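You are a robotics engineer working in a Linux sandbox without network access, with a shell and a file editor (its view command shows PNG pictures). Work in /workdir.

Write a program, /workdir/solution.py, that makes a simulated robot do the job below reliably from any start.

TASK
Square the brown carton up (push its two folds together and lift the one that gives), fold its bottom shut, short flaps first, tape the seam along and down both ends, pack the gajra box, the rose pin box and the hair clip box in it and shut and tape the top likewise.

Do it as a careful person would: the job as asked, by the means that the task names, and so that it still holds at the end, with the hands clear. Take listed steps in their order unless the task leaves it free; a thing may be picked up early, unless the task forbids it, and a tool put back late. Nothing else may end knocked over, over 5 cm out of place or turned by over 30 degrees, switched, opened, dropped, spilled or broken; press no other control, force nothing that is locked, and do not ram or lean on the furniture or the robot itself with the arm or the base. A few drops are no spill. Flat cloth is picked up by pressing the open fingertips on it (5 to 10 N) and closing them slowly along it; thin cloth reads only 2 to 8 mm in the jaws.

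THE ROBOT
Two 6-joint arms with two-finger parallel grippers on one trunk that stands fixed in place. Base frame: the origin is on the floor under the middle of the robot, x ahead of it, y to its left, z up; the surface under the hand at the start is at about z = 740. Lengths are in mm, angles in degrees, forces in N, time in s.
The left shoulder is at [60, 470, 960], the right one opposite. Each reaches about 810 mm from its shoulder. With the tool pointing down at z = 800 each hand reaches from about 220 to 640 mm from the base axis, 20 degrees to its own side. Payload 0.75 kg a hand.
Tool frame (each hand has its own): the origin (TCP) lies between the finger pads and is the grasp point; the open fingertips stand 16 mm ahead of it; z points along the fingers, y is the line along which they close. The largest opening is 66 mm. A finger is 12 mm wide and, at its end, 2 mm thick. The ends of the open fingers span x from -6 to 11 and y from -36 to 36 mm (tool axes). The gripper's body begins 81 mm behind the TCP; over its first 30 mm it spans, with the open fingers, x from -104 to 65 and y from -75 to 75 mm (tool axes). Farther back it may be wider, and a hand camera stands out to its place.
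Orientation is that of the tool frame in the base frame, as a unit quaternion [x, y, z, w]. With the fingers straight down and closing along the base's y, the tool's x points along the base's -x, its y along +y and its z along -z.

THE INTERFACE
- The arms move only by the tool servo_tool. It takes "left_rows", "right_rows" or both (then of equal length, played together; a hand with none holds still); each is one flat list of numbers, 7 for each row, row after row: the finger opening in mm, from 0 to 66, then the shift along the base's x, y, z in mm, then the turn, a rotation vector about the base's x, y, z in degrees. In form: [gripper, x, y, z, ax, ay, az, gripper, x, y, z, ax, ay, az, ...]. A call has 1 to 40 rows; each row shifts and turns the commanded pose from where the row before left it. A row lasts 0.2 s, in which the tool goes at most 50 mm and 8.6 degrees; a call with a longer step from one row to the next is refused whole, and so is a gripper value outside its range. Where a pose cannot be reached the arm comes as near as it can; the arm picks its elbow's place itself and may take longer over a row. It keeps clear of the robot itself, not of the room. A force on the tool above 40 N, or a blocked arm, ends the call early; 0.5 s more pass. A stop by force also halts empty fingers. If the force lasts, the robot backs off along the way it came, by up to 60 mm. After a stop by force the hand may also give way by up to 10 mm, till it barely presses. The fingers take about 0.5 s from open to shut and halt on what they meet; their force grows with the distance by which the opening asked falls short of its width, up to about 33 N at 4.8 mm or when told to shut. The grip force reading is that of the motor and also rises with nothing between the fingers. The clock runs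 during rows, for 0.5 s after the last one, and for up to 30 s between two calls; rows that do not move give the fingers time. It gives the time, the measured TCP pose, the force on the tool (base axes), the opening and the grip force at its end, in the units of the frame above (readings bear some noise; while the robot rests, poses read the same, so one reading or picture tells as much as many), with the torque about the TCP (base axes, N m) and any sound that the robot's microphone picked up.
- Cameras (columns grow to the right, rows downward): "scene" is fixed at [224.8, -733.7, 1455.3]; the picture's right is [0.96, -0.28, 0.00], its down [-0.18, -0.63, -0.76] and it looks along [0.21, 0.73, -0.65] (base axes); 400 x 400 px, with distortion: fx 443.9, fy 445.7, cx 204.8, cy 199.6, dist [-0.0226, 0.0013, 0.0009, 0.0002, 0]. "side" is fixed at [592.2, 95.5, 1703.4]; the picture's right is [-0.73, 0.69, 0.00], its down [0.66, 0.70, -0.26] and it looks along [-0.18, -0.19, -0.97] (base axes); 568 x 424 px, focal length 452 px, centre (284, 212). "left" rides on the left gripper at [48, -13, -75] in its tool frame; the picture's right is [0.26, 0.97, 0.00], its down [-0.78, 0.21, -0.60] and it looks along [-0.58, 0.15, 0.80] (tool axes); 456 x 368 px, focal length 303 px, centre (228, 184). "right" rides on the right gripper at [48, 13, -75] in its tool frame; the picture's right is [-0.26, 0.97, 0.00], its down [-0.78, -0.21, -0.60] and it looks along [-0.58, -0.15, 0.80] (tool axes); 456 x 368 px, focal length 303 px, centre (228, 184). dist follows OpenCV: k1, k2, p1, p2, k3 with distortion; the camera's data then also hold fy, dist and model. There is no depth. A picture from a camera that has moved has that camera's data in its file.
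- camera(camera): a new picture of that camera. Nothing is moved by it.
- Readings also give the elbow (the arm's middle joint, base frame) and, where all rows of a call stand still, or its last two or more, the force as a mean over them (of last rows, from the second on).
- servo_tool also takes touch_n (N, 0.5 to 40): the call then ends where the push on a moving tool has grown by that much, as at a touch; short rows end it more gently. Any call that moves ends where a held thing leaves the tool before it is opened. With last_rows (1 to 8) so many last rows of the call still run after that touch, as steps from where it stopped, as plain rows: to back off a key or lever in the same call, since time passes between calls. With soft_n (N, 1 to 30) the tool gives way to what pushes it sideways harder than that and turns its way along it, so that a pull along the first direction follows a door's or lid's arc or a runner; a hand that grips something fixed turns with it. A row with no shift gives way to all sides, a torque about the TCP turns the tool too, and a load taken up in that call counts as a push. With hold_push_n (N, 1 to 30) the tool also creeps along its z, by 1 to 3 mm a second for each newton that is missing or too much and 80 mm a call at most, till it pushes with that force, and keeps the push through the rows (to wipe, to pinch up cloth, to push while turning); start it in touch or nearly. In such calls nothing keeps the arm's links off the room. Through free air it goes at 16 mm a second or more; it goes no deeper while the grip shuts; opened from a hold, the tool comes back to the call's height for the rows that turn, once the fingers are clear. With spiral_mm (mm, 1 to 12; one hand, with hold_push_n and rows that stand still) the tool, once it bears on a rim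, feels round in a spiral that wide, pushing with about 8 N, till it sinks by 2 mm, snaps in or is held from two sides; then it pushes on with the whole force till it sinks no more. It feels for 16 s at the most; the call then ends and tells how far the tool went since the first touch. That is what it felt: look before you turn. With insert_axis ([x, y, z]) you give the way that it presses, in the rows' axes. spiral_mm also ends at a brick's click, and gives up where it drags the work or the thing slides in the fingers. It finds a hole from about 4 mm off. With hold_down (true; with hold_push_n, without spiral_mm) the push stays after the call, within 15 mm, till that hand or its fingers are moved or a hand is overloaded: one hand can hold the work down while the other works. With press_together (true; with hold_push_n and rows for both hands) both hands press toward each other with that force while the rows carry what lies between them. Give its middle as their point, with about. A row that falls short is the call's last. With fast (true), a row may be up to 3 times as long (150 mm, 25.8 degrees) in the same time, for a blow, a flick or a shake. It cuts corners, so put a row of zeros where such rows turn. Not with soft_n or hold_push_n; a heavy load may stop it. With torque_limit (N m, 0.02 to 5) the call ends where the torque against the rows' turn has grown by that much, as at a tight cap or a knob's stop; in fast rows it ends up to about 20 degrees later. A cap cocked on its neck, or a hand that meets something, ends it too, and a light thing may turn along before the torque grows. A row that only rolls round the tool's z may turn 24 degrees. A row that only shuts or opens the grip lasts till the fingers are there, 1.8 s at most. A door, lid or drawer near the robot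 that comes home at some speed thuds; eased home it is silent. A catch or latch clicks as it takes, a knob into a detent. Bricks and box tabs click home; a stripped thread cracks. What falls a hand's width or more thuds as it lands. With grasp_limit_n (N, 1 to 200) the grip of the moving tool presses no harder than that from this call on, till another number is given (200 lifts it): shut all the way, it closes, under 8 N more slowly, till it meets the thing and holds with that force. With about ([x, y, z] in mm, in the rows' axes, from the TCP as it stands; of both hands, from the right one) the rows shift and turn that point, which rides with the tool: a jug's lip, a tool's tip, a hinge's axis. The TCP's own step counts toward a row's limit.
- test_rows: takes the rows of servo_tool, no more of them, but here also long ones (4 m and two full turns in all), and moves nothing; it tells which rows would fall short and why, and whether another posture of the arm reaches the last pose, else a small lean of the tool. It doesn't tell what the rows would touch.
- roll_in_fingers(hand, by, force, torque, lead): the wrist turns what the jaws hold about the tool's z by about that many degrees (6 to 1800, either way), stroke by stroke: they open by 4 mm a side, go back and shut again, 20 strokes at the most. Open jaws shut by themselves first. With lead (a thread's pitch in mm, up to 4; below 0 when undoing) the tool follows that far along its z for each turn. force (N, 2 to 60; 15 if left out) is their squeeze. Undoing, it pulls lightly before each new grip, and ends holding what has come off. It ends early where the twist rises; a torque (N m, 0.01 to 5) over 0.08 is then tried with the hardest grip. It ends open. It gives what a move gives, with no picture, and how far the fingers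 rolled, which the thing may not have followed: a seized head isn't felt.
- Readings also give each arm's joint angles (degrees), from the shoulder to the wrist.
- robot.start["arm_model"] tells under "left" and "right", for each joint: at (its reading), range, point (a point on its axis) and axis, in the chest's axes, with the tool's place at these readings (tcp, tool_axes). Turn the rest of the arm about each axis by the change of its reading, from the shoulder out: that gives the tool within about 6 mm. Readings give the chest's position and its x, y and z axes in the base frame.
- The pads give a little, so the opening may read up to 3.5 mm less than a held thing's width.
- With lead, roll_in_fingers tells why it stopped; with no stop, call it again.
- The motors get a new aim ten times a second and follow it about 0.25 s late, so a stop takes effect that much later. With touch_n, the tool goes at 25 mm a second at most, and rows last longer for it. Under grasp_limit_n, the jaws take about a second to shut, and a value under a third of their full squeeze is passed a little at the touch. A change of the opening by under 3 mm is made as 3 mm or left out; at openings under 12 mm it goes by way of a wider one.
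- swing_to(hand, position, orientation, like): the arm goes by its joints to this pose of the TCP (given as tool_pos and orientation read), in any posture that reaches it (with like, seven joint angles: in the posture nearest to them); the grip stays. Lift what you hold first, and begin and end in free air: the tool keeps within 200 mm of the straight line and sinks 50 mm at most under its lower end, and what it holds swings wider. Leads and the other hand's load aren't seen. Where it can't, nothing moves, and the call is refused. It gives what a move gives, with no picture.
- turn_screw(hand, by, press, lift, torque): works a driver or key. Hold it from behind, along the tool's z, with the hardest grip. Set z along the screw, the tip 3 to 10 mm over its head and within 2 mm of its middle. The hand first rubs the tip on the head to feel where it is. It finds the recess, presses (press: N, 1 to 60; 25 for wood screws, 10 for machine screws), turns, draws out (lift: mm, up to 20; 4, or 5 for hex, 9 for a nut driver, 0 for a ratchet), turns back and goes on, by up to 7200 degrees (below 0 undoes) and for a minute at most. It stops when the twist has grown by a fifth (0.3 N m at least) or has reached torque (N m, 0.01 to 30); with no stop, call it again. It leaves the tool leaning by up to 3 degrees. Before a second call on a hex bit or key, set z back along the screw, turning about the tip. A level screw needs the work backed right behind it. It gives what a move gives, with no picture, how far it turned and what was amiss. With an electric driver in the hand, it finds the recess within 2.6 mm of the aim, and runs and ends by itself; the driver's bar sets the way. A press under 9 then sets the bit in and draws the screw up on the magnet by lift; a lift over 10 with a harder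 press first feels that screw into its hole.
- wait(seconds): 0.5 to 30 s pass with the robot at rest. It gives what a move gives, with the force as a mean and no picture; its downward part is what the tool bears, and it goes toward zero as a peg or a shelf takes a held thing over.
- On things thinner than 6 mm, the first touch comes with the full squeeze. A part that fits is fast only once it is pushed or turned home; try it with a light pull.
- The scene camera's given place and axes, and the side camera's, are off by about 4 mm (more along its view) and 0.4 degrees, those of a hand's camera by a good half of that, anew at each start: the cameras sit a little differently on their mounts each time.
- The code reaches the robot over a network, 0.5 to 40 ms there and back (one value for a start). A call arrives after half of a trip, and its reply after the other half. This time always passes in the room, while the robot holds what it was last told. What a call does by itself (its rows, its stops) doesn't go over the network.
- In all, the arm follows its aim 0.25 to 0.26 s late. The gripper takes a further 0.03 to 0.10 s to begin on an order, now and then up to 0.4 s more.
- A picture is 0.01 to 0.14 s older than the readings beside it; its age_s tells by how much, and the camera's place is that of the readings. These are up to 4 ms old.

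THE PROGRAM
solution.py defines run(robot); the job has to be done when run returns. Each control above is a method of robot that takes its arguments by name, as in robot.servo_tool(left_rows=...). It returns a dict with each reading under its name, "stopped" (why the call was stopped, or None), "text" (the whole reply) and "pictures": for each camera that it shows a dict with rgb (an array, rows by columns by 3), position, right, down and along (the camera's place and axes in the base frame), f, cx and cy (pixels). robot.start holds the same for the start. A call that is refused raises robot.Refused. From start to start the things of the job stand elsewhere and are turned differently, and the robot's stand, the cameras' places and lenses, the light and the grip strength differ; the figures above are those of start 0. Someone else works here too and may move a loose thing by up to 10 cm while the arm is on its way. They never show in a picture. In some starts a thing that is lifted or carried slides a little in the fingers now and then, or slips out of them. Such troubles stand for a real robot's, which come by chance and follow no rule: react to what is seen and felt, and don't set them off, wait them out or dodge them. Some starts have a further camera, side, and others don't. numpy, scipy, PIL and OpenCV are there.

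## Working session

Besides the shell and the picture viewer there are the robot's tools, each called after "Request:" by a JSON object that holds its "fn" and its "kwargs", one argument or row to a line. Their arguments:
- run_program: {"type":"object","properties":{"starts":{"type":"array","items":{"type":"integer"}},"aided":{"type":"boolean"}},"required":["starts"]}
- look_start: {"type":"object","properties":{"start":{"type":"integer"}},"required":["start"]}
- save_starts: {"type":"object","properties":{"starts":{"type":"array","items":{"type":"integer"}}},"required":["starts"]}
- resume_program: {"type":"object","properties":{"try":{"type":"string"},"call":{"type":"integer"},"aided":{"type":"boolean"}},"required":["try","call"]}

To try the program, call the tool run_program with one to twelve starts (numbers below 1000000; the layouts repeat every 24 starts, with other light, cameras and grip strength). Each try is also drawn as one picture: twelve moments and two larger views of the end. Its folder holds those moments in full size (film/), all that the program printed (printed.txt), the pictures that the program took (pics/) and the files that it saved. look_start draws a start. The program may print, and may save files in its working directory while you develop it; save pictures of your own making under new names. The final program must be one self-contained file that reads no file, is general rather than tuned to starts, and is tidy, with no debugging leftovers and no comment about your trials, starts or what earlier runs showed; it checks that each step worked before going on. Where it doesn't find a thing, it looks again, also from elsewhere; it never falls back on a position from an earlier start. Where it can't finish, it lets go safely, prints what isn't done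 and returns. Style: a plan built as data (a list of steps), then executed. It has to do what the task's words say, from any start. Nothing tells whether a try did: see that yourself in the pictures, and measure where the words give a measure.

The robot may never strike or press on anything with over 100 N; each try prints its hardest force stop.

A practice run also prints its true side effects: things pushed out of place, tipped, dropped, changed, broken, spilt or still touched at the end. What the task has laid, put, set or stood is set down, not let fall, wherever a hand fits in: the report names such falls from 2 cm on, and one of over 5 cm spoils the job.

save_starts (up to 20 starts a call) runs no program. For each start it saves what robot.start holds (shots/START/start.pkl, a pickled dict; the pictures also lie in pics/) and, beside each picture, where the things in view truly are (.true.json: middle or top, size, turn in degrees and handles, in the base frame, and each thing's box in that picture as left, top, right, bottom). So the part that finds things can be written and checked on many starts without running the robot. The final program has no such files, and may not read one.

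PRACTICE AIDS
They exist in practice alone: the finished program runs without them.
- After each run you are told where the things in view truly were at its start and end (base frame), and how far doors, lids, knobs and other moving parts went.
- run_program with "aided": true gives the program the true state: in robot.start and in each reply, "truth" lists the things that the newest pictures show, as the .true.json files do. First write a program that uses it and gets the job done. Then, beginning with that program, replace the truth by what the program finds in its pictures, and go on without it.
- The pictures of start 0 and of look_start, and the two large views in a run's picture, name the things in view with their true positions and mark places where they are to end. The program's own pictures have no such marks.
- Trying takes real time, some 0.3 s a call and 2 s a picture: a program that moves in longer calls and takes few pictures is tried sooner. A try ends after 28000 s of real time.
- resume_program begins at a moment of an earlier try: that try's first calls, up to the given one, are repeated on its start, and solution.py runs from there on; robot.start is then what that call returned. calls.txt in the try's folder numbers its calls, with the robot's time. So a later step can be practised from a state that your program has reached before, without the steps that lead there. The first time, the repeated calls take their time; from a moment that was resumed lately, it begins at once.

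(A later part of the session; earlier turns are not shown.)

```bash
cd /workdir && cat src/eyes.py
```

```text
# ---------------------------------------------------------------- seeing

# hue of (log R/G, log G/B), how far it may stray either way, and the least saturation
COLOURS = {"carton": (56, 15, 0.22), "gajra box": (-25, 17, 0.2), "hair clip box": (84, 13, 0.35),
           "rose pin box": (152, 30, 0.16), "red": (5, 13, 0.5), "tape": (56, 16, 0.5)}
PLATE = np.array([quad(vec(x, y, 830), X * 60, Y * 100) for x in (112, -8) for y in range(-600, 601, 200)])


def colour_of(thing):
    return {Gun: "red", Nose: "tape", Carton: "carton"}.get(type(thing)) or thing.name


class View:
    """A picture with its camera."""

    def __init__(self, picture):
        self.lens = picture
        self.origin = vec(*picture["position"])
        self.axes = np.array([picture[key] for key in ("right", "down", "along")], float)
        self.log = np.log(cv2.GaussianBlur(picture["rgb"].astype(np.float32), (0, 0), 0.6) + 6)
        self.clear = np.ones(self.log.shape[:2], np.float32)
        self.white, self.doubt = np.zeros(3, np.float32), {}

    def project(self, points):
        p = (points - self.origin) @ self.axes.T
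        p = p[..., :2] / np.maximum(p[..., 2:], 8)
        r2 = np.minimum((p**2).sum(axis=-1, keepdims=True), 1)
        p = p * (1 + self.lens.get("dist", [0])[0] * r2)
        return p * (self.lens["f"], self.lens.get("fy", self.lens["f"])) + (self.lens["cx"] - 0.5, self.lens["cy"] - 0.5)

    def sample(self, image, points):
        pixels = self.project(points).astype(np.float32)
        return cv2.remap(image, pixels[..., 0], pixels[..., 1], cv2.INTER_LINEAR)

    def outline(self, faces, corner=(0, 0), shape=None, zoom=1):
        """The mask of these faces in the picture, or in an enlarged window of it."""
        mask = np.zeros(shape or self.clear.shape, np.uint8)
        for face in np.rint(((self.project(faces) - corner + 0.5) * zoom - 0.5) * 16).astype(np.int32):
            cv2.fillConvexPoly(mask, face, 1, shift=4)
        return mask

    def hide(self, points, radius):
        """Leaves out what balls round these points cover."""
        for pixel, depth in zip(self.project(points), (points - self.origin) @ self.axes[2]):
            if depth > radius:
                cv2.circle(self.clear, tuple(pixel.astype(int).tolist()), int(self.lens["f"] * radius / depth + 1), 0, -1)

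    def hide_arm(self, hand, q, opening):
        tip, R, places, _ = chain(hand, q)
        for a, b, radius in ((places[0] - Z * 110, places[0], 70), (places[0], places[2], 60),
                             (places[2], places[3], 45), (places[3], tip - R[:, 2] * 110, 42)):
            self.hide(np.linspace(a, b, 10), radius)
        points = tip + hand_points(opening) @ R.T
        self.hide(points[:30], 12)
        self.hide(points[30:], 24)

    def evidence(self, colour):
        """For each pixel, from 1 where it has this colour to -1 where it has not; 0 where it tells nothing."""
        hue, stray, least = COLOURS[colour]
        r, g, b = np.moveaxis(self.log - self.white, 2, 0)
        along, across = (r - g) * cos(hue) + (g - b) * sin(hue), (g - b) * cos(hue) - (r - g) * sin(hue)
        match = np.minimum((along - least) / (0.5 * least), (along * sin(stray) + 0.03 - np.abs(across)) / 0.05)
        known = self.clear * (self.log.min(axis=2) < np.log(235)) * ~self.doubt.get(colour, np.False_)
        return (np.clip(match, -1, 1) * known).astype(np.float32)


class Match:
    """Scores poses of a thing by how much of its colour they cover in some views."""

    def __init__(self, views, thing, reach):
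        self.windows = []
        for view in views:
            evidence = view.evidence(colour_of(thing))
            scale = view.lens["f"] / np.linalg.norm(thing.at() - view.origin)
            pixels, size = view.project(thing.faces()).reshape(-1, 2), evidence.shape[::-1]
            low = np.clip(pixels.min(axis=0) - reach * scale, 0, size).astype(int)
            high = np.clip(pixels.max(axis=0) + reach * scale, 0, size).astype(int)
            if (high - low).min() > 3:
                zoom = int(np.clip(350 // (high - low).max(), 1, 4))
                window = cv2.resize(evidence[low[1]:high[1], low[0]:high[0]], None, fx=zoom, fy=zoom)
                self.windows.append((view, low, zoom, window / (zoom * scale)**2))

    def score(self, thing, measure=lambda values: values):
        faces = thing.faces()
        return sum(float(measure(window[view.outline(faces, low, window.shape, zoom) > 0]).sum())
                   for view, low, zoom, window in self.windows)

    def share(self, thing):
        """The share of the thing's visible area that has its colour, and that area in mm²."""
        area = self.score(thing, np.abs)
        return 0.5 + 0.5 * self.score(thing) / (area + 1), area

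    def climb(self, thing, step, least=0.4, keys=("x", "y", "yaw"), pull=0.1):
        """The best pose nearby; what the views leave open stays as it was."""
        def value(shift):
            moved = replace(thing, **{key: getattr(thing, key) + d for key, d in zip(keys, shift)})
            return self.score(moved) - pull * shift @ shift, moved

        shift = np.zeros(len(keys))
        best, found = value(shift)
        while step >= least:
            before = best
            for move in np.concatenate([np.eye(len(keys)), -np.eye(len(keys))]) * step:
                score, moved = value(shift + move)
                if score > best:
                    best, found, shift = score, moved, shift + move
            step /= 1 if best > before else 2
        return found


def floor_grid(yaw, along, across, z=TABLE):
    return az(yaw) * along[:, None, None] + az(yaw + 90) * across[None, :, None] + Z * z


class Eyes:
    """Finds the things in the cameras' pictures."""

    def __init__(self, rig):
        self.rig = rig
        self.fixed = [name for name in ("side", "scene") if name in rig.robot.start["pictures"]]
        self.white, self.doubt = {}, {}
        self.offset = {name: np.zeros(3) for name in self.fixed}
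        self.bias, self.trust = np.zeros(3), 1.0
        for hand in HANDS:
            self.view(hand, rig.robot.start["pictures"].get(hand))

    def view(self, camera, picture=None):
        view = View(picture or self.rig.robot.camera(camera=camera)["pictures"][camera])
        for hand in HANDS:
            if camera != hand:
                view.hide_arm(hand, self.rig.angles(hand), self.rig.width(hand))
        view.clear[view.outline(PLATE) > 0] = 0
        if camera not in self.white:
            grid = floor_grid(0, np.arange(260, 620, 6), np.arange(-520, 160, 6))
            colours = view.sample(view.log, grid)[view.sample(view.clear, grid) > 0.9]
            grey = colours[(np.ptp(colours, axis=1) < 0.3) & (colours.mean(axis=1) > np.log(85))]
            self.white[camera] = np.median(grey, axis=0) if len(grey) > 30 else np.full(3, 5, np.float32)
        view.white, view.doubt = self.white[camera], self.doubt.get(camera, {})
        if camera in self.fixed:
            view.origin += self.offset[camera] + self.bias
        else:
            brightest, grey = view.log.max(axis=2), np.ptp(view.log - view.white, axis=2) < 0.45
            view.clear[brightest < view.log.mean() - np.where(grey, 0.3, 0.8)] = 0
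        return view

    def views(self):
        return [self.view(camera) for camera in self.fixed]

    def steps(self, views, yaw, along, across):
        """For each view, the change of colour in the direction yaw over the table's plane, and where it is known."""
        grid = floor_grid(yaw, along, across)
        for view in views:
            plain = view.clear * (np.ptp(view.log - view.white, axis=2) < 0.35)
            layers = np.dstack([view.log, plain])
            near, far = (np.mean([view.sample(layers, grid + az(yaw) * d * side) for d in (3, 8, 13)], axis=0)
                         for side in (-1, 1))
            yield (far - near)[..., :3], (near[..., 3] > 0.9) & (far[..., 3] > 0.6)

    def find_leaflet(self, views):
        along, across, found = np.arange(440, 760, 2.0), np.arange(-620, 260, 5.0), []
        for yaw in range(-14, 15, 2):
            rise = sum((np.clip(step.mean(axis=2), -0.1, 0.25) - 0.06) * known
                       for step, known in self.steps(views, yaw, along, across))
            rise = cv2.blur(rise, (84, 3), borderType=cv2.BORDER_CONSTANT)[:, 42:-42]
            i, j = np.unravel_index(rise.argmax(), rise.shape)
            found.append((rise.max(), *(az(yaw) * along[i] + az(yaw + 90) * across[j + 42])[:2], yaw))
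        return Leaflet(*max(found)[1:])

    def find_edge(self, views, yaw, along, across):
        """How far toward yaw the table's top goes."""
        strength = 0
        for step, known in self.steps(views, yaw, along, across):
            step = np.dstack([np.clip(step.mean(axis=2), -0.2, 0.2), 4 * np.clip(np.diff(step, axis=2), -0.05, 0.05)])
            strength = strength + np.sqrt(np.sum(cv2.blur(step * known[..., None], (15, 1))**2, axis=2)).sum(axis=1)
        strength = np.maximum(strength - np.median(strength), 0)
        first = np.argmax(strength > 0.7 * strength.max())
        return along[first + np.argmax(strength[first:first + 5])]

    def search(self, views, things, region):
        """The best of these shapes anywhere in a region of the table, or None."""
        xs, ys = np.arange(*region[0], 6.0), np.arange(*region[1], 6.0)
        size = things[0].faces().reshape(-1, 3)
        grid = floor_grid(0, xs, ys, size[:, 2].mean())
        seen = sum(view.sample(np.maximum(view.evidence(colour_of(things[0])), 0), grid) for view in views)
        seen = cv2.GaussianBlur(seen, (0, 0), size[:, :2].std(axis=0).mean() / 10)
        i, j = np.unravel_index(seen.argmax(), seen.shape)
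        starts = [replace(thing, x=xs[i] + thing.x, y=ys[j] + thing.y) for thing in things]
        match = Match(views, starts[0], 110)
        found = max((match.climb(start, 16, 4, pull=0) for start in starts), key=match.score)
        return self.refine(views, found)

    def refine(self, views, thing, keys=("x", "y", "yaw"), step=4):
        """The pose near the given one, or None where the thing is not seen there."""
        match = Match(views, thing, 25 + 6 * step)
        found = match.climb(thing, step, keys=keys)
        share, area = match.share(found)
        return found if share > 0.55 and area > 1200 else None

    def out_of_view(self, hand):
        """A resting pose in which the arm hides little of the table."""
        grid, options = floor_grid(0, np.arange(250, 620, 20), np.arange(-600, 250, 20), 780), []
        for waist in (-40, -20, 0, 20):
            q = vec(waist, -22, 112, 0, 90, 0)
            views = [View(self.rig.robot.start["pictures"][camera]) for camera in self.fixed]
            for view in views:
                view.hide_arm(hand, q, 66)
            options.append((sum(view.sample(view.clear, grid).mean() for view in views) - abs(waist - 10) / 4000, waist, q))
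        return Way(*chain(hand, max(options)[2])[:2], 66)

    def settle(self, views, carton):
        """Learns from the flat carton how the fixed cameras differ, and what else has its colour."""
        for camera, view in zip(self.fixed, views):
            own = self.refine([view], carton) or carton
            self.offset[camera] = carton.at() - own.at()
            view.origin += self.offset[camera]
            brown = np.uint8(view.evidence("carton") > 0)
            brown[cv2.dilate(view.outline(carton.faces()), np.ones((9, 9))) > 0] = 0
            self.doubt[camera] = {"carton": cv2.dilate(brown, np.ones((3, 3))) > 0}

    def close_look(self, hand, thing):
        """Where a thing is as the hand's own camera sees it. This also corrects the fixed cameras."""
        seen = self.refine([self.view(hand)], thing)
        if not seen or seen.apart(thing) > 30:
            return None
        self.trust += 1
        self.bias += (seen.at() - thing.at()) / self.trust
        return seen

    def sight_along(self, carton):
        """Lines the camera of the left hand, which holds the carton's near end, up with the far end.
        Returns a function that finds the gun's nose over the seam in that camera."""
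        empty = self.view("left")
        far = carton.at(-LENGTH / 2, 0, carton.hinge("left")[0][2])
        match = Match([empty], Box(*far[:2], carton.yaw, "carton", vec(10, WIDTH, CARD), far[2]), 70)
        turn = match.climb(Turned(0, 0, 0, carton, empty.origin), 4, 0.1, pull=1).turn()
        doubt = cv2.dilate(np.uint8(empty.evidence("tape") > 0), np.ones((5, 5))) > 0

        def find(nose):
            view = self.view("left")
            view.axes, view.doubt = view.axes @ turn, {"tape": doubt}
            match = Match([view], nose, 130)
            found = max((match.climb(replace(nose, aside=aside, swing=aside / 3.3), 8, keys=("aside", "z", "swing"))
                         for aside in range(-75, 76, 25)), key=match.score)
            share, area = match.share(found)
            return found if share > 0.7 and area > 500 else None
        return find
```

```bash
cd /workdir && sed -n 1,390p src/job.py
```

```text
# ---------------------------------------------------------------- the job

SEAM_YAW, FOLD_YAW = 162.0, 150.0
GUN_WEIGHT = Z * 3.3
# postures of the right arm that turn the gun nose down and pass the straight wrist
TURNING = [vec(5, -5, 92, 0, 70, 0), vec(5, -5, 92, 0, 22, 0), vec(5, -5, 92, 0, -22, 0), vec(10, -5, 90, -60, -26, 60)]


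class Job:
    def __init__(self, robot):
        self.rig = Rig(robot)
        self.eyes = Eyes(self.rig)
        self.carton = self.gun = self.leaflet = None
        self.boxes, self.packed, self.furniture, self.rests = {}, [], [], {}
        self.front = self.edge = self.gun_grip = self.gun_hold = None
        self.attempt = 0

    # ------------------------------------------------------------ moving

    def obstacles(self, *without):
        things = [self.carton, self.gun, self.leaflet, *self.boxes.values()]
        return self.furniture + [block for thing in things if thing and not any(thing is other for other in without)
                                 for block in thing.blocks()]

    def other_arm(self, hand):
        other = HANDS[hand == "left"]
        return arm_blocks(other, self.rig.q[other])

    def must(self, **move):
        if not self.rig.move(**move):
            raise Trouble(f"a move ended early ({self.rig.reading['stopped'] or 'out of reach'})")

    def glide(self, hand, stops, opening, push):
        """Takes a hand by its joints through these postures."""
        path = joint_path(hand, [self.rig.q[hand]] + stops)
        self.must(**{hand: [Way(*chain(hand, q)[:2], opening, push) for q in path]}, step=45, turn=8, rest=1, free=0.7)

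    def go(self, hand, way, without=(), load=None):
        """Takes a hand through free air to a waypoint, round what is known to be in the way."""
        opening = self.rig.goal[hand].grip if way.grip is None else way.grip
        if self.rig.q[hand][4] < 0:
            self.rig.swing(hand, self.rig.q[hand] * vec(1, 1, 1, 0, 0, 0) + vec(0, -20, 0, 0, 40, 0))
        first, last = self.rig.q[hand], joints(hand, way.tip, way.R)
        stops = route(hand, first, last, self.obstacles(*without) + self.other_arm(hand), opening, load)
        self.glide(hand, stops[1:], opening, way.push)

    def rest(self, *hands):
        for hand in hands or HANDS:
            if np.linalg.norm(self.rig.goal[hand].tip - self.rests[hand].tip) > 20:
                self.go(hand, self.rests[hand])

    def back_off(self, hand, distance, opening=None):
        self.rig.shift(hand, -self.rig.goal[hand].R[:, 2] * distance, opening, step=15)

    def pinch(self, hand):
        self.rig.grip(hand, 0)
        if not 1 < self.rig.width(hand) < 9:
            raise Trouble("the fingers did not get the card")

    def pick(self, hand, options, what, *without):
        found = choose(hand, options, self.obstacles(*without) + self.other_arm(hand))
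        if found is None:
            raise Trouble(f"the {hand} hand cannot get at {what}")
        return found

    # ------------------------------------------------------------ looking

    def find_box(self, name, views=None):
        views = views or self.eyes.views()
        found = self.eyes.search(views, [Box(0, 0, yaw, name, BOXES[name]) for yaw in (0, 45, 90, 135)],
                                 ((190, 800), (-480, 330)))
        if not found:
            raise Trouble(f"the {name} is not to be seen")
        self.boxes[name] = found
        return found

    def find_gun(self, views=None):
        views = views or self.eyes.views()
        guesses = [Gun(*(az(yaw) * along)[:2], yaw) for yaw in (-20, 20) for along in (-35, 60)]
        found = self.eyes.search(views, guesses, ((200, 700), (-690, -280)))
        if not found:
            raise Trouble("the tape gun is not to be seen")
        self.gun = found
        return found

    def find_carton(self, *keys, **changes):
        """Fits the carton near where it should be."""
        found = self.eyes.refine(self.eyes.views(), replace(self.carton, **changes), ("x", "y", "yaw") + keys, 12)
        if not found:
            raise Trouble("the carton is not where it should be")
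        self.carton = found
        return found

    def survey(self):
        for hand in HANDS:
            self.rests[hand] = self.eyes.out_of_view(hand)
            self.go(hand, self.rests[hand])
        eyes, views = self.eyes, self.eyes.views()
        self.leaflet = eyes.find_leaflet(views)
        self.carton = eyes.search(views, [Carton(0, 0, yaw) for yaw in (-120, -90, -60)], ((250, 560), (-420, 60)))
        if not self.carton:
            raise Trouble("the flat carton is not to be seen")
        self.carton.yaw = wrap(self.carton.yaw + 90, 180) - 90
        eyes.settle(views, self.carton)
        self.find_gun(views)
        leftmost = max(self.find_box(name, views).y for name in BOXES)
        self.edge = eyes.find_edge(views, 90, np.arange(leftmost + 20, 360, 2), np.arange(-760, -320, 5))
        self.front = -eyes.find_edge(views, 180, np.arange(-350, -170, 2), np.arange(20, 760, 5) - self.edge)
        self.furniture = [Block((self.front + 400, self.edge - 600, TABLE - 50), np.eye(3), (800, 1200, 100)),
                          Block((20, 0, 780), np.eye(3), (300, 1200, 100))]

    # ------------------------------------------------------------ where the work is done

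    def squeeze_spot(self):
        x = min(max(420, self.front + 100), self.leaflet.x - 135)
        return Carton(x, min(self.gun.y + 305, self.edge - 385), -84)

    def fold_spot(self, y=-165):
        y = min(max(y, self.gun.y + 265), self.edge - 275)
        return Carton(min(max(370, self.front + 105), self.leaflet.x - 160), y, FOLD_YAW, "bottom up", 90)

    def pack_spot(self):
        return replace(self.fold_spot(), y=max(self.gun.y + 190, -235), yaw=SEAM_YAW, stance="upright")

    def seam_spot(self):
        x = min(max(350, self.front + 108), self.leaflet.x - 175)
        return Carton(x, min(-25, self.edge - 185), SEAM_YAW, "bottom up", 90)

    def work_area(self):
        flat, seam = self.squeeze_spot(), self.seam_spot()
        return [self.carton.block(0, 0, TABLE, (360, 250, 50)), flat.block(0, 0, TABLE, (360, 250, 50)),
                flat.block(-235, 0, TABLE, (140, 110, 50)), seam.block(0, 0, TABLE, (250, 190, 50))]

    # ------------------------------------------------------------ the small boxes

    def grips(self, box, depth=20):
        for turn, tilt, along, side in product((0, 180), (0, 15, 30, 42, -15), (0, -15), (0, -10, 10)):
            turned = replace(box, yaw=box.yaw + turn)
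            way = box_grip(turned, tilt, along, side, depth)
            yield (abs(tilt) / 8 + abs(along) / 4 + abs(side) / 2, [way.shifted(Z * 50, 66), way.shifted(0, 66)],
                   (turned, dict(tilt=tilt, along=along, side=side, depth=depth)))

    def pull_closer(self, box):
        """Drags a box that cannot be gripped where it lies toward the left shoulder."""
        top, others = box.at(z=TABLE + box.size[2]), self.obstacles(box)
        for hand in HANDS:
            options = []
            for heading, tilt in product(range(60, 200, 15), (30, 42)):
                moved = replace(box, x=box.x + 70 * cos(heading), y=box.y + 70 * sin(heading))
                way = Way(top, leaning(level(top - SHOULDER[hand]), tilt), 24, -Z * 6)
                ways = [way.shifted(Z * 40, 24), way, way.shifted(az(heading) * 70, 24, way.push + az(heading) * 2)]
                if self.is_free(moved, others[2:], 3):
                    options.append((abs(wrap(heading - azimuth(SHOULDER["left"] - top))) / 5, ways, ways))
            ways = choose(hand, options, others)
            if ways:
                self.go(hand, ways[0])
                self.must(**{hand: ways[1:] + [ways[2].shifted(Z * 50)]}, step=8)
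                return self.rest(hand)
        raise Trouble(f"neither hand gets at the {box.name}")

    def take_box(self, hand, name, choices):
        """Grips and lifts a box. Returns it, turned as the grip takes it, and the grip."""
        for attempt in range(5):
            box = self.find_box(name)
            found = choose(hand, choices(box), self.obstacles(box))
            if not found:
                self.pull_closer(box)
                continue
            turned, grip = found
            self.go(hand, box_grip(turned, **grip).shifted(Z * 45, 66))
            seen = self.eyes.close_look(hand, turned)
            if not seen:
                self.rest(hand)
                continue
            way = box_grip(seen, **grip)
            self.must(**{hand: [way.shifted(Z * 35), way]}, step=8, rest=1)
            self.rig.move(**{hand: way.shifted(0, 0)}, rest=7, options={"grasp_limit_n": 9})
            if abs(self.rig.width(hand) - box.size[1]) < 7:
                self.must(**{hand: way.shifted(Z * 55)}, step=10)
                return seen, {**grip, "side": 0}
            self.must(**{hand: [way.shifted(0, 66)] * 3 + [way.shifted(Z * 55)]}, step=10)
            self.rest(hand)
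        raise Trouble(f"the {name} could not be gripped")

    def load(self, box, grip):
        way = box_grip(box, **grip)
        return (box.faces().reshape(-1, 3) - way.tip) @ way.R

    def put_box(self, hand, box, grip):
        way = box_grip(box, **grip)
        self.go(hand, way.shifted(Z * 50), [self.boxes[box.name]], self.load(box, grip))
        self.must(**{hand: way.shifted(-Z)}, step=8, rest=1)
        self.release(hand, 66)
        self.must(**{hand: way.shifted(Z * 55)}, step=12)
        self.boxes[box.name] = box

    def release(self, hand, opening):
        self.rig.move(**{hand: self.rig.goal[hand].shifted(0, opening)}, rest=3, options={"grasp_limit_n": 200})

    def is_free(self, box, blocks, gap):
        rim = np.array([box.at(a * box.size[0] / 2, b * box.size[1] / 2, TABLE + 4)
                        for a in np.linspace(-1, 1, 7) for b in (-1, 1)])
        return (rim[:, 0].min() > self.front + 4 and rim[:, 1].max() < self.edge - 4
                and all(block.distance(rim).min() > gap for block in blocks))

    def parking(self, box, grip):
        """A place for a box at the table's left edge, out of the way of the work."""
        others = self.obstacles(self.boxes[box.name])[2:]
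        area, options = self.work_area(), []
        for x, inward, yaw in product(np.arange(30, 480, 10), (32, 40, 55, 70, 100, 130), range(0, 360, 30)):
            spot = replace(box, x=self.front + x, y=self.edge - inward, yaw=yaw)
            if self.is_free(spot, area, 0) and self.is_free(spot, others, 14):
                way = box_grip(spot, **grip)
                options.append((x / 20 + inward / 6, [way.shifted(Z * 50, 66), way.shifted(0, 66)], spot))
        return choose("left", options, self.obstacles(self.boxes[box.name]))

    def clear_table(self):
        """Moves the boxes that lie where the carton will be worked on, or out of reach."""
        for attempt in range(10):
            boxes = sorted(self.boxes.values(), key=lambda box: box.x)
            in_the_way = [box for box in boxes
                          if min(block.distance(box.faces().reshape(-1, 3)).min() for block in self.work_area()) < -4]
            far = [box for box in boxes if not choose("left", self.grips(box), self.obstacles(*boxes))]
            if in_the_way:
                box, grip = self.take_box("left", in_the_way[0].name, self.grips)
                self.put_box("left", self.parking(box, grip) or box, grip)
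                self.rest("left")
            elif far:
                self.pull_closer(far[0])
                self.find_box(far[0].name)
            else:
                return
        raise Trouble("there is no room for the boxes")

    # ------------------------------------------------------------ squaring up

    def slide_flat(self):
        """Drags the flat carton under both hands to where its folds can be reached."""
        goal = self.squeeze_spot()
        for attempt in range(4):
            carton = self.find_carton()
            if carton.apart(goal) < 14:
                return
            paths = {}
            for hand, end in zip(HANDS, (-1, 1)):
                options = []
                for along, across, tilt, turn in product((110, 145), (0, -45, -85), (0, 15, 30, 42), (0, -30, 30)):
                    a, b = (c.at(along * end, across, TABLE + 7) for c in (carton, goal))
                    way = Way(a, leaning(rot(Z, turn) @ level(a - SHOULDER[hand]), tilt), 0, -Z * 9)
                    pull = way.push + unit(b - a + 1e-3) * 3
                    ways = [way.shifted(Z * 40, 0), way, way.shifted(0, 0, pull), way.shifted(b - a, 0, pull),
                            way.shifted(b - a, 0, way.push), way.shifted(b - a + Z * 40, 0)]
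                    options.append((tilt / 10 + abs(turn) / 15 + along / 30 - across / 30, ways, ways))
                paths[hand] = self.pick(hand, options, "the flat carton", carton)
                self.go(hand, paths[hand][0])
            self.must(**{hand: path[1:] for hand, path in paths.items()}, step=7)
            self.carton = goal
            self.rest()
        raise Trouble("the flat carton does not slide into place")

    def squeeze_open(self):
        """Holds the left fold, pushes the right fold toward it and lifts it past square. The flat carton gives only
        when it is pushed right at its creases, so the height of the right one is measured from the table."""
        rig, carton = self.rig, self.find_carton()
        _, e, _, k = carton.frame()
        fold = carton.at(-170, 0, TABLE + 3)
        lift = min((rot(k, -12) @ tool(-Z, e * roll) for roll in (1, -1)), key=lambda R: abs(joints("right", fold, R)[5]))
        finger = lift[:, 1] * np.sign(lift[:, 1] @ e) * 30

        def stop(angle, force, roll, pitch):
            R = rot(e, pitch) @ rot(k, np.interp(angle, (30, 100), (30, 42))) @ tool(-Z, -e * roll)
            return Way(fold + e * 2, R, 0, e * force - Z * 3)

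        def lifter(angle, force, height=0):
            corner = fold + e * (LENGTH + 1 + WIDTH * cos(angle)) + Z * (WIDTH * sin(angle) + height)
            return Way(corner - finger, lift, 60, -unit(corner - fold) * force)

        roll, pitch = self.pick("left", [(abs(pitch) / 5, [stop(0, 0, roll, pitch).shifted(Z * z - e * 14) for z in (60, 5)],
                                         (roll, pitch)) for roll in (1, -1) for pitch in (0, 8, 16)], "the fold", carton)
        first = {"left": stop(0, 0, roll, pitch).shifted(-e * 16, 0, -Z * 2), "right": lifter(0, 0).shifted(e * 22 - Z, 60, -Z * 3)}
        for hand in HANDS:
            self.go(hand, first[hand].shifted(Z * 50, first[hand].grip))
        self.must(**first, step=6, rest=2)
        crease = rig.pose("right")[0][2] + 7 + (0, -2, 2)[self.attempt % 3]
        height = crease - lifter(2, 0).tip[2]
        for gap in (20, 16, 13, 10):
            self.must(left=stop(0, 1, roll, pitch), right=lifter(2, 0, height).shifted(e * gap), step=4, rest=1)
            height += crease - rig.pose("right")[0][2]
        force = 13 + 1.5 * min(self.attempt, 2)
        for arc in (((2, 3), (2, 6)), ((5, 9),), ((9, force),), ((22, force), (35, 10), (50, 7), (70, 5), (85, 4), (100, 4))):
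            self.must(left=[stop(*step, roll, pitch) for step in arc], right=[lifter(*step, height) for step in arc], step=4, rest=1)
        rig.move(right=rig.goal["right"], rest=10)
        back = (85, 70, 55, 40)
        self.must(right=[lifter(angle, 0, 3) for angle in back[:2]] + [lifter(70, 0, 8).shifted(e * 45), lifter(70, 0, 70).shifted(e * 50)],
                  left=[stop(100, 0, roll, pitch)] * 3 + [stop(60, 0, roll, pitch).shifted(Z * 60 - e * 50)], step=7)
        self.carton = replace(carton, shear=55)
        self.carton.x, self.carton.y, _ = fold + e * (100 + WIDTH / 2 * cos(55))
        self.rest()
        if self.find_carton("shear").shear < 35:
            raise Trouble("the carton did not open")

    def stand_up(self):
        """Pinches the upper wall through the open end and turns the carton up onto its top flaps."""
        carton = self.find_carton("shear")
        hinge, axes = wall_frame(carton)
        e, _, k = axes.T
        spot = self.fold_spot()
        goal = Carton(spot.x + 10, min(-120, self.edge - 260), -90, "bottom up", carton.shear + 6)
        end, end_axes = wall_frame(goal)
        options = []
        for along, turn, roll in product((0, -25, -50), (0, -12, -24, 12), (1, -1)):
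            R = tool(rot(Z, turn) @ -k, Z * roll)
            held = Way(hinge + e * along - k * 6 + Z * CARD / 2, R)
            ways = [Way(held.tip - R[:, 2] * back + Z * up, rot(np.cross(Z, R[:, 2]), tilt) @ R, 64)
                    for back, up, tilt in ((100, 6, 36), (62, 0, 25), (0, 0, 7))]
            pose = carried(held, (hinge, axes))
            middle, last = carton.frame()[0], goal.frame()[0]
            for f, height in ((0, 25), (0.2, 62), (0.45, 45), (0.75, 35), (1, 18), (1, 0)):
                A = slerp(axes, end_axes, f)
                centre = middle + (last - middle) * min(1, f / 0.45) + Z * height
                ways.append(pose(centre + A @ axes.T @ (hinge - middle) * vec(1, 1, 1), A))
            ways[-1].tip[2] = ways[-2].tip[2] - 18
            options.append((abs(along) / 12 + abs(turn) / 6, ways, ways))
        ways = self.pick("right", options, "the carton's open end", carton)
        self.go("right", ways[0])
        self.must(right=ways[1:3], step=10, rest=1)
        self.pinch("right")
        self.must(right=ways[3:], step=10, turn=4, rest=2)
        self.carton = goal

    def bend_square(self):
        """While the right hand holds a long wall, the left one pushes the carton past square, so that it stays so."""
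        for reach in (140, 146, 150, 150):
            carton = self.find_carton("shear")
            if carton.shear > 85:
                break
            hinge, axes = wall_frame(carton)
            e, n, _ = axes.T
            corner = (hinge - e * LENGTH / 2) * vec(1, 1, 0) + Z * 850
            options = []
            for turn, tilt, roll in product((0, -15, 15, -30), (58, 50, 66), (0, 180)):
                R, ways = leaning(rot(Z, turn) @ e, tilt) @ rot(Z, roll), []
                for angle in np.linspace(carton.shear, reach, 6):
                    s = e * cos(angle) + n * sin(angle)
                    out = np.cross(Z, s)
                    ways.append(Way(corner - s * 110 + out * (CARD + 5), R, 0, -out * np.interp(angle, (70, 130), (3, 8))))
                ways = [ways[0].shifted(-e * 45, 0)] + ways
                options.append((abs(turn) / 10 + abs(tilt - 58) / 4, ways, ways))
            ways = self.pick("left", options, "the short wall", carton)
            self.go("left", ways[0])
            self.must(left=ways[1:], step=5, rest=20)
            self.must(left=[way.shifted(0) for way in ways[-2::-1]], step=10)
            self.carton = replace(carton, shear=86)
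            self.carton.x, self.carton.y, _ = hinge - (e * cos(86) + n * sin(86)) * WIDTH / 2
            self.rest("left")
        if abs(carton.shear - 90) > 8:
            raise Trouble("the carton does not stay square")
        self.carry(self.fold_spot(), self.rig.goal["right"])

    def carry(self, goal, held, lift=14):
        """Takes the pinched carton to a place, either way round, and lets go."""
        pose, options = carried(held, (self.carton.at(), rot(Z, self.carton.yaw))), []
        for turn in wrap(goal.yaw - self.carton.yaw + vec(0, 180)):
            ways = [pose(self.carton.at() + (goal.at() - self.carton.at()) * f + Z * lift,
                         rot(Z, self.carton.yaw + turn * f)) for f in np.linspace(0, 1, 5)]
            ways.append(ways[-1].shifted(-Z * (lift + 1)))
            options.append((abs(turn) / 10, ways, ways))
        self.must(right=self.pick("right", options, "the carton's next place", self.carton), step=10, turn=4, rest=1)
        self.release("right", 45)
        self.back_off("right", 100)
        self.carton = replace(self.carton, x=goal.x, y=goal.y, yaw=goal.yaw)

    def bring_to(self, goal):
        """Pinches the right long flap from above and slides the carton to a place."""
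        for attempt in range(3):
            carton = self.find_carton()
            if carton.apart(goal) < 25:
                return
            hinge, out = carton.hinge("right")
            options = []
            for roll in (1, -1):
                way = Way(hinge + out * CARD / 2 + Z * 22, tool(-Z, out * roll), 45)
                last = carried(way, (carton.at(), rot(Z, carton.yaw)))(goal.at(), rot(Z, goal.yaw))
                options.append((0, [way.shifted(Z * 70, 45), way, last], way))
            way = self.pick("right", options, "the long flap", carton)
            self.go("right", way.shifted(Z * 70, 45))
            self.must(right=way, step=12)
            self.pinch("right")
            self.carry(goal, way, 4 if self.packed else 12)
```

```bash
cd /workdir && sed -n 391,760p src/job.py
```

```text
            self.rest("right")
        raise Trouble("the carton does not get to its place")

    # ------------------------------------------------------------ the flaps

    def fold_short_flaps(self):
        self.rest()
        for side in SHORT:
            self.fold_short_flap(side)

    def fold_short_flap(self, side):
        """Bends the flap in by its top, then opens the fingers so that the outer one presses it past flat."""
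        carton = self.find_carton()
        hinge, out = carton.hinge(side)
        axis = np.cross(out, Z)

        def at(R, angle, radius, tilt, gap, opening=None):
            bent, tilted, share = rot(axis, angle), rot(axis, tilt), min(angle / 30, 1)
            tip = hinge - R[:, 0] * 22 + bent @ (Z * radius + out * CARD) - tilted @ out * gap / 2 - Z * 5 * share
            return Way(tip, tilted @ R, gap if opening is None else opening, -Z * 4 * share)

        bending = [(angle, 42, angle, CARD, 0) for angle in (15, 30, 45, 55)]
        pressing = [(57, 42, 53, 14), (60, 42, 50, 18), (63, 42, 43, 26), (66, 41, 35, 34), (69, 40, 27, 46),
                    (90, 37, 22, 46), (100, 35, 10, 46), (110, 35, 0, 46), (120, 38, 0, 46), (132, 44, 0, 46)]
        leaving = [(90, 36, 0, 46), (50, 75, 0, 46), (20, 115, 0, 46)]
        rolls = [tool(-Z, out * roll) for roll in (1, -1)]
        R = self.pick("right", [(0, [at(R, *step) for step in bending + pressing + leaving], R) for R in rolls],
                      "a short flap", carton)
        start = at(R, 0, 42, 0, CARD, 55)
        self.go("right", start.shifted(Z * 50, 55))
        self.must(right=start, step=12)
        self.pinch("right")
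        self.rig.move(right=[at(R, *step) for step in bending], step=4, turn=4, rest=1)
        self.must(right=[at(R, *step) for step in pressing], step=4, turn=4, rest=15)
        self.must(right=[at(R, *step).shifted(0) for step in leaving], step=10)
        setattr(self.carton, side, 70)
        self.rest("right")

    def shut_long_flaps(self):
        """The right hand holds the short flaps down while the left one bends its long flap over them. Then the right
        hand pushes the other one shut, and the left one ends up holding both."""
        rig = self.rig
        self.bring_to(replace(self.seam_spot(), stance=self.carton.stance))
        carton = self.carton
        hinge, o = carton.hinge("left")
        t, middle = az(carton.yaw), carton.at(z=hinge[2])
        R = tool(-Z * cos(60) - t * sin(60), o)

        def side(angle, opening=0, back=0, force=3):
            bent, share = rot(np.cross(o, Z), angle), np.clip(angle / 30, 0, 1)
            tip = hinge + bent @ (t * 62 + Z * 32 + o * CARD / 2 - R[:, 2] * back) - Z * 3 * share
            return Way(tip, rot(np.cross(o, Z), max(angle, -12)) @ R, opening, -Z * force * share - o * max(force - 3, 0))

        def pusher(angle, force=0, off=0):
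            normal = -o * cos(angle) + Z * sin(angle)
            tip = middle - o * WIDTH / 2 - t * 3 + (Z * cos(angle) + o * sin(angle)) * 50 + normal * (7 + off)
            return Way(tip, leaning(o, 35) @ HALF_TURN, 66, -normal * force)

        def straddle(height, across, force):
            return Way(middle + t * 78 + Z * (4 + height) + o * across, leaning(-t, 28), 66, -Z * force)

        presser = Way(middle - o * 10 - Z * 20, leaning(o, 15) @ HALF_TURN, 66)
        above = presser.shifted(-presser.R[:, 2] * 105, 66)
        self.go("right", above)
        self.go("left", side(carton.left, 44, 68))
        self.must(right=presser, left=side(carton.left, 44), step=10, rest=1)
        if carton.left < -15:
            self.must(left=[side(angle, 24) for angle in np.linspace(carton.left, 0, 5)], step=5, turn=4)
        self.pinch("left")
        self.must(left=[side(angle) for angle in (0, 10, 20, 30, 40, 52)], step=5, turn=4, rest=1)
        self.must(right=[above, pusher(0, 0, 30).shifted(Z * 50), pusher(0, 0, 25)], step=15)
        self.must(right=[pusher(0), pusher(0, 6), pusher(20, 8), pusher(40, 9)],
                  left=[side(52), side(52, force=7), side(52, force=8)], step=6)
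        self.must(right=[pusher(60, 10), pusher(78, 11), pusher(93, 12)], left=[side(52, force=7), side(52, force=5), side(52)], step=6, rest=2)
        rig.move(left=side(50, 22, force=0), rest=2)
        self.must(left=side(48, 22, 70, 0), step=12)
        self.must(left=[rig.goal["left"].shifted(Z * 50), straddle(85, 22, 0).shifted(t * 30, 66), straddle(65, 22, 0)])
        self.must(left=[straddle(43, 14, 4), straddle(32, 3, 6), straddle(17, -3, 9), straddle(0, -2, 13), straddle(0, 0, 15)], step=6, rest=2)
        self.must(right=[pusher(93, 0, 40).shifted(-o * 20), pusher(93, 0, 90).shifted(-o * 130)], step=15)
        self.carton = replace(carton, near=90, far=90, left=90, right=90)
        self.rest("right")
        self.find_carton()

    # ------------------------------------------------------------ the tape

    def take_gun(self):
        """Grips the handle from above, the hand's small camera toward the nose, and lets the gun hang."""
        for attempt in range(4):
            gun = self.find_gun()
            tip, R = gun.at(-43, -18, TABLE + 3), rot(Z, gun.yaw) @ DOWN @ HALF_TURN
            roll = joints("right", tip, R)[5]
            way = Way(tip, R @ rot(Z, np.clip(roll, -167, 167) - roll), 55)
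            self.gun_grip = self.gun_grip or way
            self.go("right", way.shifted(Z * 70, 55))
            if not self.still_there(gun):
                self.rest("right")
                continue
            self.must(right=way, step=10, rest=1)
            self.rig.grip("right", 0, 5)
            if self.holds_gun():
                self.rig.move(right=way.shifted(Z * 160, push=GUN_WEIGHT), step=12)
            if self.holds_gun():
                self.glide("right", TURNING[:2], 0, GUN_WEIGHT)
                self.rig.swing("right", TURNING[2], GUN_WEIGHT)
                return self.glide("right", TURNING[3:], 0, GUN_WEIGHT)
            self.release("right", 55)
            self.back_off("right", 80)
            self.rest("right")
        raise Trouble("the tape gun could not be gripped")

    def still_there(self, thing):
        return True

    def holds_gun(self):
        return 14 < self.rig.width("right") < 28

    def put_gun(self):
        way = self.gun_grip
        above = way.shifted(Z * 160)
        self.glide("right", TURNING[:1:-1], 0, GUN_WEIGHT)
        self.rig.swing("right", TURNING[1], GUN_WEIGHT)
        self.glide("right", [TURNING[0], joints("right", above.tip, above.R)], 0, GUN_WEIGHT)
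        self.must(right=[way.shifted(Z * 25, 0, GUN_WEIGHT), way.shifted(0, 0)], step=8, rest=2)
        self.release("right", 55)
        self.back_off("right", 80)
        self.rest("right")

    def roller(self, along, height, lean, aside=0):
        """The waypoint that puts the gun's roller over the seam, along and above its middle."""
        carton, G = self.carton, gun_axes(az(self.carton.yaw), lean)
        place = carton.at(along, aside, carton.hinge("left")[0][2] + CARD + height)
        return Way(place + G @ self.gun_hold.tip, G @ self.gun_hold.R, 0, GUN_WEIGHT)

    def aim_gun(self, find):
        """The gun pivots in the fingers, so where its roller is has to be seen."""
        for height in (45, 32, 32, 32):
            way = self.roller(-70, height, 15)
            self.must(right=way, step=12, turn=4, rest=1, free=0.7)
            expected = Nose(*self.carton.at(-70)[:2], self.carton.yaw, self.carton.hinge("left")[0][2] + CARD + height, 15)
            nose = find(expected)
            if nose:
                G = nose.axes()
                self.gun_hold = Way(G.T @ (way.tip - nose.at(0, nose.aside, nose.z)), G.T @ way.R)
                if height < 40 and max(abs(nose.aside), abs(nose.swing), abs(nose.z - expected.z)) < 8:
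                    return
        raise Trouble("the gun's roller does not get over the seam")

    def roll(self, *places, aside=0, step=6):
        """Takes the roller through places given as along, height and lean. Returns how often tape unrolled."""
        before = self.rig.rips
        self.must(right=[self.roller(*place, aside) for place in places], step=step, turn=4, rest=1)
        return self.rig.rips - before

    def roll_top(self, stations, aside=0):
        """Sets the roller down on the seam and rolls it through these places, keeping up the pressure."""
        self.roll((stations[0], 45, 18), aside=aside, step=14)
        height, rips = 4, 0
        for along in stations[:-1]:
            for attempt in range(5):
                rips += self.roll((along, height, 18), aside=aside)
                lack = 13 - self.rig.lag("right")[2]
                height = max(height - np.clip(lack, -4, 7), -22)
                if lack < 3:
                    break
        rips += self.roll((stations[-1], height, 18), aside=aside)
        self.roll((stations[-1], 45, 18), aside=aside, step=10)
        return rips

    def roll_wall(self, end, low, lean, aside):
        """Presses the roller on a short wall until the gun begins to pry the fingers open, and rolls it up."""
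        rig, rips = self.rig, 0
        self.roll((end * 145, 45, lean), (end * 145, low, lean), aside=aside, step=12)
        shut = rig.width("right")
        for along in end * np.arange(105, 45, -7):
            rips += self.roll((along, low, lean), aside=aside)
            if rig.width("right") > shut + 2:
                break
        for height in range(low + 10, 50, 10):
            heard = self.roll((along, height, lean), aside=aside)
            if rig.lag("right") @ az(self.carton.yaw) * end < 11:
                break
            rips += heard
        self.roll((end * 100, 60, lean), aside=aside, step=10)
        return rips

    def until_taped(self, part, least, stroke):
        for aside in (0, -20, 20, 0, -35, 35):
            if stroke(aside) >= least:
                return
        raise Trouble(f"the tape does not stick to the {part}")

    def tack_seam(self):
        """Tapes a patch over the seam, so that the left hand can go over to holding the carton from the side."""
        rig = self.rig
        find = self.eyes.sight_along(self.carton)
        self.take_gun()
        self.gun_hold = Way(vec(-192, 44, -28), rot(Z, -6) @ DOWN @ HALF_TURN)
        ready = self.roller(-70, 60, 15)
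        self.glide("right", [joints("right", ready.tip, ready.R, TURNING[3])], 0, GUN_WEIGHT)
        self.aim_gun(find)
        self.until_taped("seam", 2, lambda aside: self.roll_top((-65, -10), aside))
        self.roll((-145, 55, -5), step=12)
        self.must(left=rig.goal["left"].shifted(Z * 50), step=12)
        hinge, o = self.carton.hinge("left")
        hold = Way(hinge + Z * CARD - o * 18, leaning(-o, 52), 50, -Z * 12)
        self.go("left", hold.shifted(Z * 40 + o * 15, 50))
        self.must(left=hold, step=6, rest=2)

    def tape_seam(self):
        self.find_carton()
        self.until_taped("far wall", 2, lambda aside: self.roll_wall(-1, -24, -18, aside))
        self.until_taped("seam's far end", 2, lambda aside: self.roll_top((-60, -122), aside))
        self.until_taped("seam", 7, lambda aside: self.roll_top((-70, -25, 20, 65, 125), aside))
        self.until_taped("near wall", 2, lambda aside: self.roll_wall(1, -30, 67, aside))
        self.roll((40, 90, 25), step=12)

    def end_taping(self):
        self.must(left=self.rig.goal["left"].shifted(Z * 60 + self.carton.hinge("left")[1] * 30), step=12)
        self.put_gun()
        self.rest("left")

    # ------------------------------------------------------------ turning over and packing

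    def push_aside(self):
        """Pushes the shut carton to the right, where both hands get at its long walls."""
        for attempt in range(4):
            carton = self.find_carton()
            distance = carton.y - self.fold_spot(-110).y
            if distance < 20:
                return
            o = carton.hinge("left")[1]
            way = Way(carton.at(z=850) + o * 78, leaning(-o, 50), 66)
            ways = [way.shifted(o * 25, 66), way.shifted(-Y * distance, 66)]
            self.go("left", ways[0])
            self.must(left=[way, ways[1], ways[1].shifted(o * 30)], step=6)
            self.carton.y -= distance
            self.rest("left")
        raise Trouble("the carton does not slide")

    def turn_over(self):
        """Clamps the long walls between both hands and rolls the carton over."""
        carton, goal = self.find_carton(), self.fold_spot()
        o, middle, height = carton.hinge("left")[1], carton.at(z=829), 826
        shift = (goal.at() - carton.at()) * vec(1, 0, 0)
        best = (-np.inf, None)
        for way_round, rolls in product((1, -1), product((1, -1), repeat=2)):
            paths = {}
            for hand, side, roll in zip(HANDS, (1, -1), rolls):
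                def at(gap, force, z, angle, f=0):
                    tip = (middle + shift * f + o * side * (WIDTH / 2 + CARD + gap)) * vec(1, 1, 0) + Z * z
                    return Way(tip, rot(o, angle * way_round) @ tool(-o * side, Z * roll), 22, -o * side * force)
                paths[hand] = ([at(22, 0, 829, 0), at(0, 8, 829, 0), at(0, 8, 865, 0)]
                               + [at(0, 8, 895, angle, angle / 180) for angle in range(20, 161, 20)]
                               + [at(0, 8, 865, 180, 1), at(0, 8, height, 180, 1), at(25, 0, height, 180, 1)])
            best = max(best, (min(margin(hand, paths[hand]) for hand in HANDS), paths), key=lambda option: option[0])
        paths = best[1]
        for hand in HANDS:
            self.go(hand, paths[hand][0])
        self.must(**{hand: path[1] for hand, path in paths.items()}, step=4, rest=3)
        self.must(**{hand: path[2:-1] for hand, path in paths.items()}, step=8, turn=5, rest=2)
        self.must(**{hand: path[-1] for hand, path in paths.items()}, step=3, rest=1)
        self.carton = Carton(goal.x, carton.y, carton.yaw, "upright", 90)
        self.rest()
        self.find_carton()

    def open_flap(self):
        """Bends the left long flap outward to make room for the hand, holding the opposite wall."""
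        carton = self.find_carton()
        hinge, out = carton.hinge("right")
        options = [(0, [way.shifted(Z * 100, 45), way], way)
                   for way in (Way(hinge + out * CARD / 2 - Z * 8, tool(-Z, out * roll), 45) for roll in (1, -1))]
        hold = self.pick("right", options, "the long wall", carton)
        hinge, o = carton.hinge("left")
        options = []
        for turn, tilt in product((0, 15, 30, -15), (35, 45, 25)):
            R = leaning(rot(Z, turn) @ -o, tilt)
            ways = [Way(hinge + o * across + Z * height, R, 0, push) for across, height, push in
                    ((-15, 95, 0 * Z), (-25, 50, 0 * Z), (5, 42, o * 2), (30, 28, o * 2 - Z * 2), (42, 5, -Z * 4),
                     (42, -18, -Z * 4))]
            options.append((abs(turn) / 10 + abs(tilt - 35) / 5, ways, ways))
        ways = self.pick("left", options, "the long flap", carton)
        self.go("right", hold.shifted(Z * 100, 45))
        self.must(right=hold, step=12)
        self.pinch("right")
        self.go("left", ways[0])
        self.must(left=ways[1:], step=5, rest=15)
        self.must(left=[ways[-1].shifted(Z * 45), ways[-1].shifted(Z * 100)], step=10)
        self.carton.left = -58
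        self.rest("left")
        self.carry(self.pack_spot(), hold)
        self.rest("right")
        self.find_carton("left")

    def hand_over(self, name):
        """The left hand sets a box down beside the carton, where the right one can grip it."""
        for attempt in range(4):
            box = self.find_box(name)
            others = self.obstacles(box)
            if choose("right", self.packing_grips(box), others):
                return
            box, grip = self.take_box("left", name, self.grips)
            options = []
            for x, inside, yaw in product(np.arange(30, 200, 15), (15, 30, 45, 70), range(0, 360, 20)):
                y = SHOULDER["right"][1] + np.sqrt((597 - inside)**2 - (self.front + x - SHOULDER["right"][0])**2)
                spot = replace(box, x=self.front + x, y=y, yaw=yaw)
                if self.is_free(spot, others[2:], 12):
                    value = max(ease("right", [way.shifted(shift, 66) for shift in (X * 8, Y * 8, -Y * 12)], others)
                                for _, (_, way), _ in self.packing_grips(spot))
                    way = box_grip(spot, **grip)
                    options.append((2 * (24 - value), [way.shifted(Z * 50, 66), way.shifted(0, 66)], spot))
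            self.put_box("left", choose("left", options, others) or box, grip)
            self.rest("left")
        raise Trouble(f"the {name} does not get to the right hand")

    def pack(self, name, slot):
        """Puts a box in crosswise. At the carton's ends the hand has to tilt."""
        carton = self.find_carton()
        box, grip = self.take_box("right", name, self.packing_grips)
        t, o = az(carton.yaw), carton.hinge("left")[1]
        upright = box_grip(replace(box, x=carton.x, y=carton.y, yaw=azimuth(o), foot=TABLE + 2 * CARD), **grip)
        seat = Way(upright.tip + t * 57 * slot + Z * (10 * abs(slot) + 3) + o * ((WIDTH - box.size[0]) / 2 - 13),
                   rot(np.cross(Z, t), -25 * slot) @ upright.R)
        up = seat.R[:, 2] / seat.R[2, 2]
        ways = [seat.shifted(up * height + o * across)
                for height, across in ((185, 24), (145, 24), (105, 0), (50, 0), (30, 0), (15, 0), (0, 0))]
        self.go("right", ways[0], [self.boxes[name]], self.load(box, grip))
        self.must(right=ways[1:4], step=7, rest=1)
        for way in ways[4:]:
            self.must(right=way, step=6, rest=1)
            if self.rig.lag("right")[2] > 13:
                break
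        self.release("right", min(box.size[1] + 12, 66))
        self.must(right=[way.shifted(0) for way in ways[3::-1]], step=12)
        self.packed.append(self.boxes.pop(name))
        self.rest("right")

    def packing_grips(self, box):
        for turn in (0, 180):
            turned, grip = replace(box, yaw=box.yaw + turn), dict(tilt=0, along=12, side=0, depth=15)
            way = box_grip(turned, **grip)
            yield 0, [way.shifted(Z * 50, 66), way.shifted(0, 66)], (turned, grip)


PLAN = [
    ("look over the table", Job.survey),
    ("move the boxes out of the way", Job.clear_table),
    ("slide the flat carton into place", Job.slide_flat),
    ("push the folds together", Job.squeeze_open),
    ("stand the carton up", Job.stand_up),
    ("square the carton", Job.bend_square),
    ("fold the bottom's short flaps", Job.fold_short_flaps),
    ("shut the bottom's long flaps", Job.shut_long_flaps),
    ("tack the bottom's seam", Job.tack_seam),
    ("tape the bottom", Job.tape_seam),
    ("put the tape gun back", Job.end_taping),
    ("push the carton aside", Job.push_aside),
    ("turn the carton over", Job.turn_over),
    ("open a long flap wide", Job.open_flap),
    ("hand the gajra box over", Job.hand_over, "gajra box"),
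    ("pack the gajra box", Job.pack, "gajra box", -1),
    ("hand the hair clip box over", Job.hand_over, "hair clip box"),
    ("pack the hair clip box", Job.pack, "hair clip box", 1),
    ("hand the rose pin box over", Job.hand_over, "rose pin box"),
    ("pack the rose pin box", Job.pack, "rose pin box", 0),
    ("fold the top's short flaps", Job.fold_short_flaps),
    ("shut the top's long flaps", Job.shut_long_flaps),
    ("tack the top's seam", Job.tack_seam),
    ("tape the top", Job.tape_seam),
    ("put the tape gun back", Job.end_taping),
]
```

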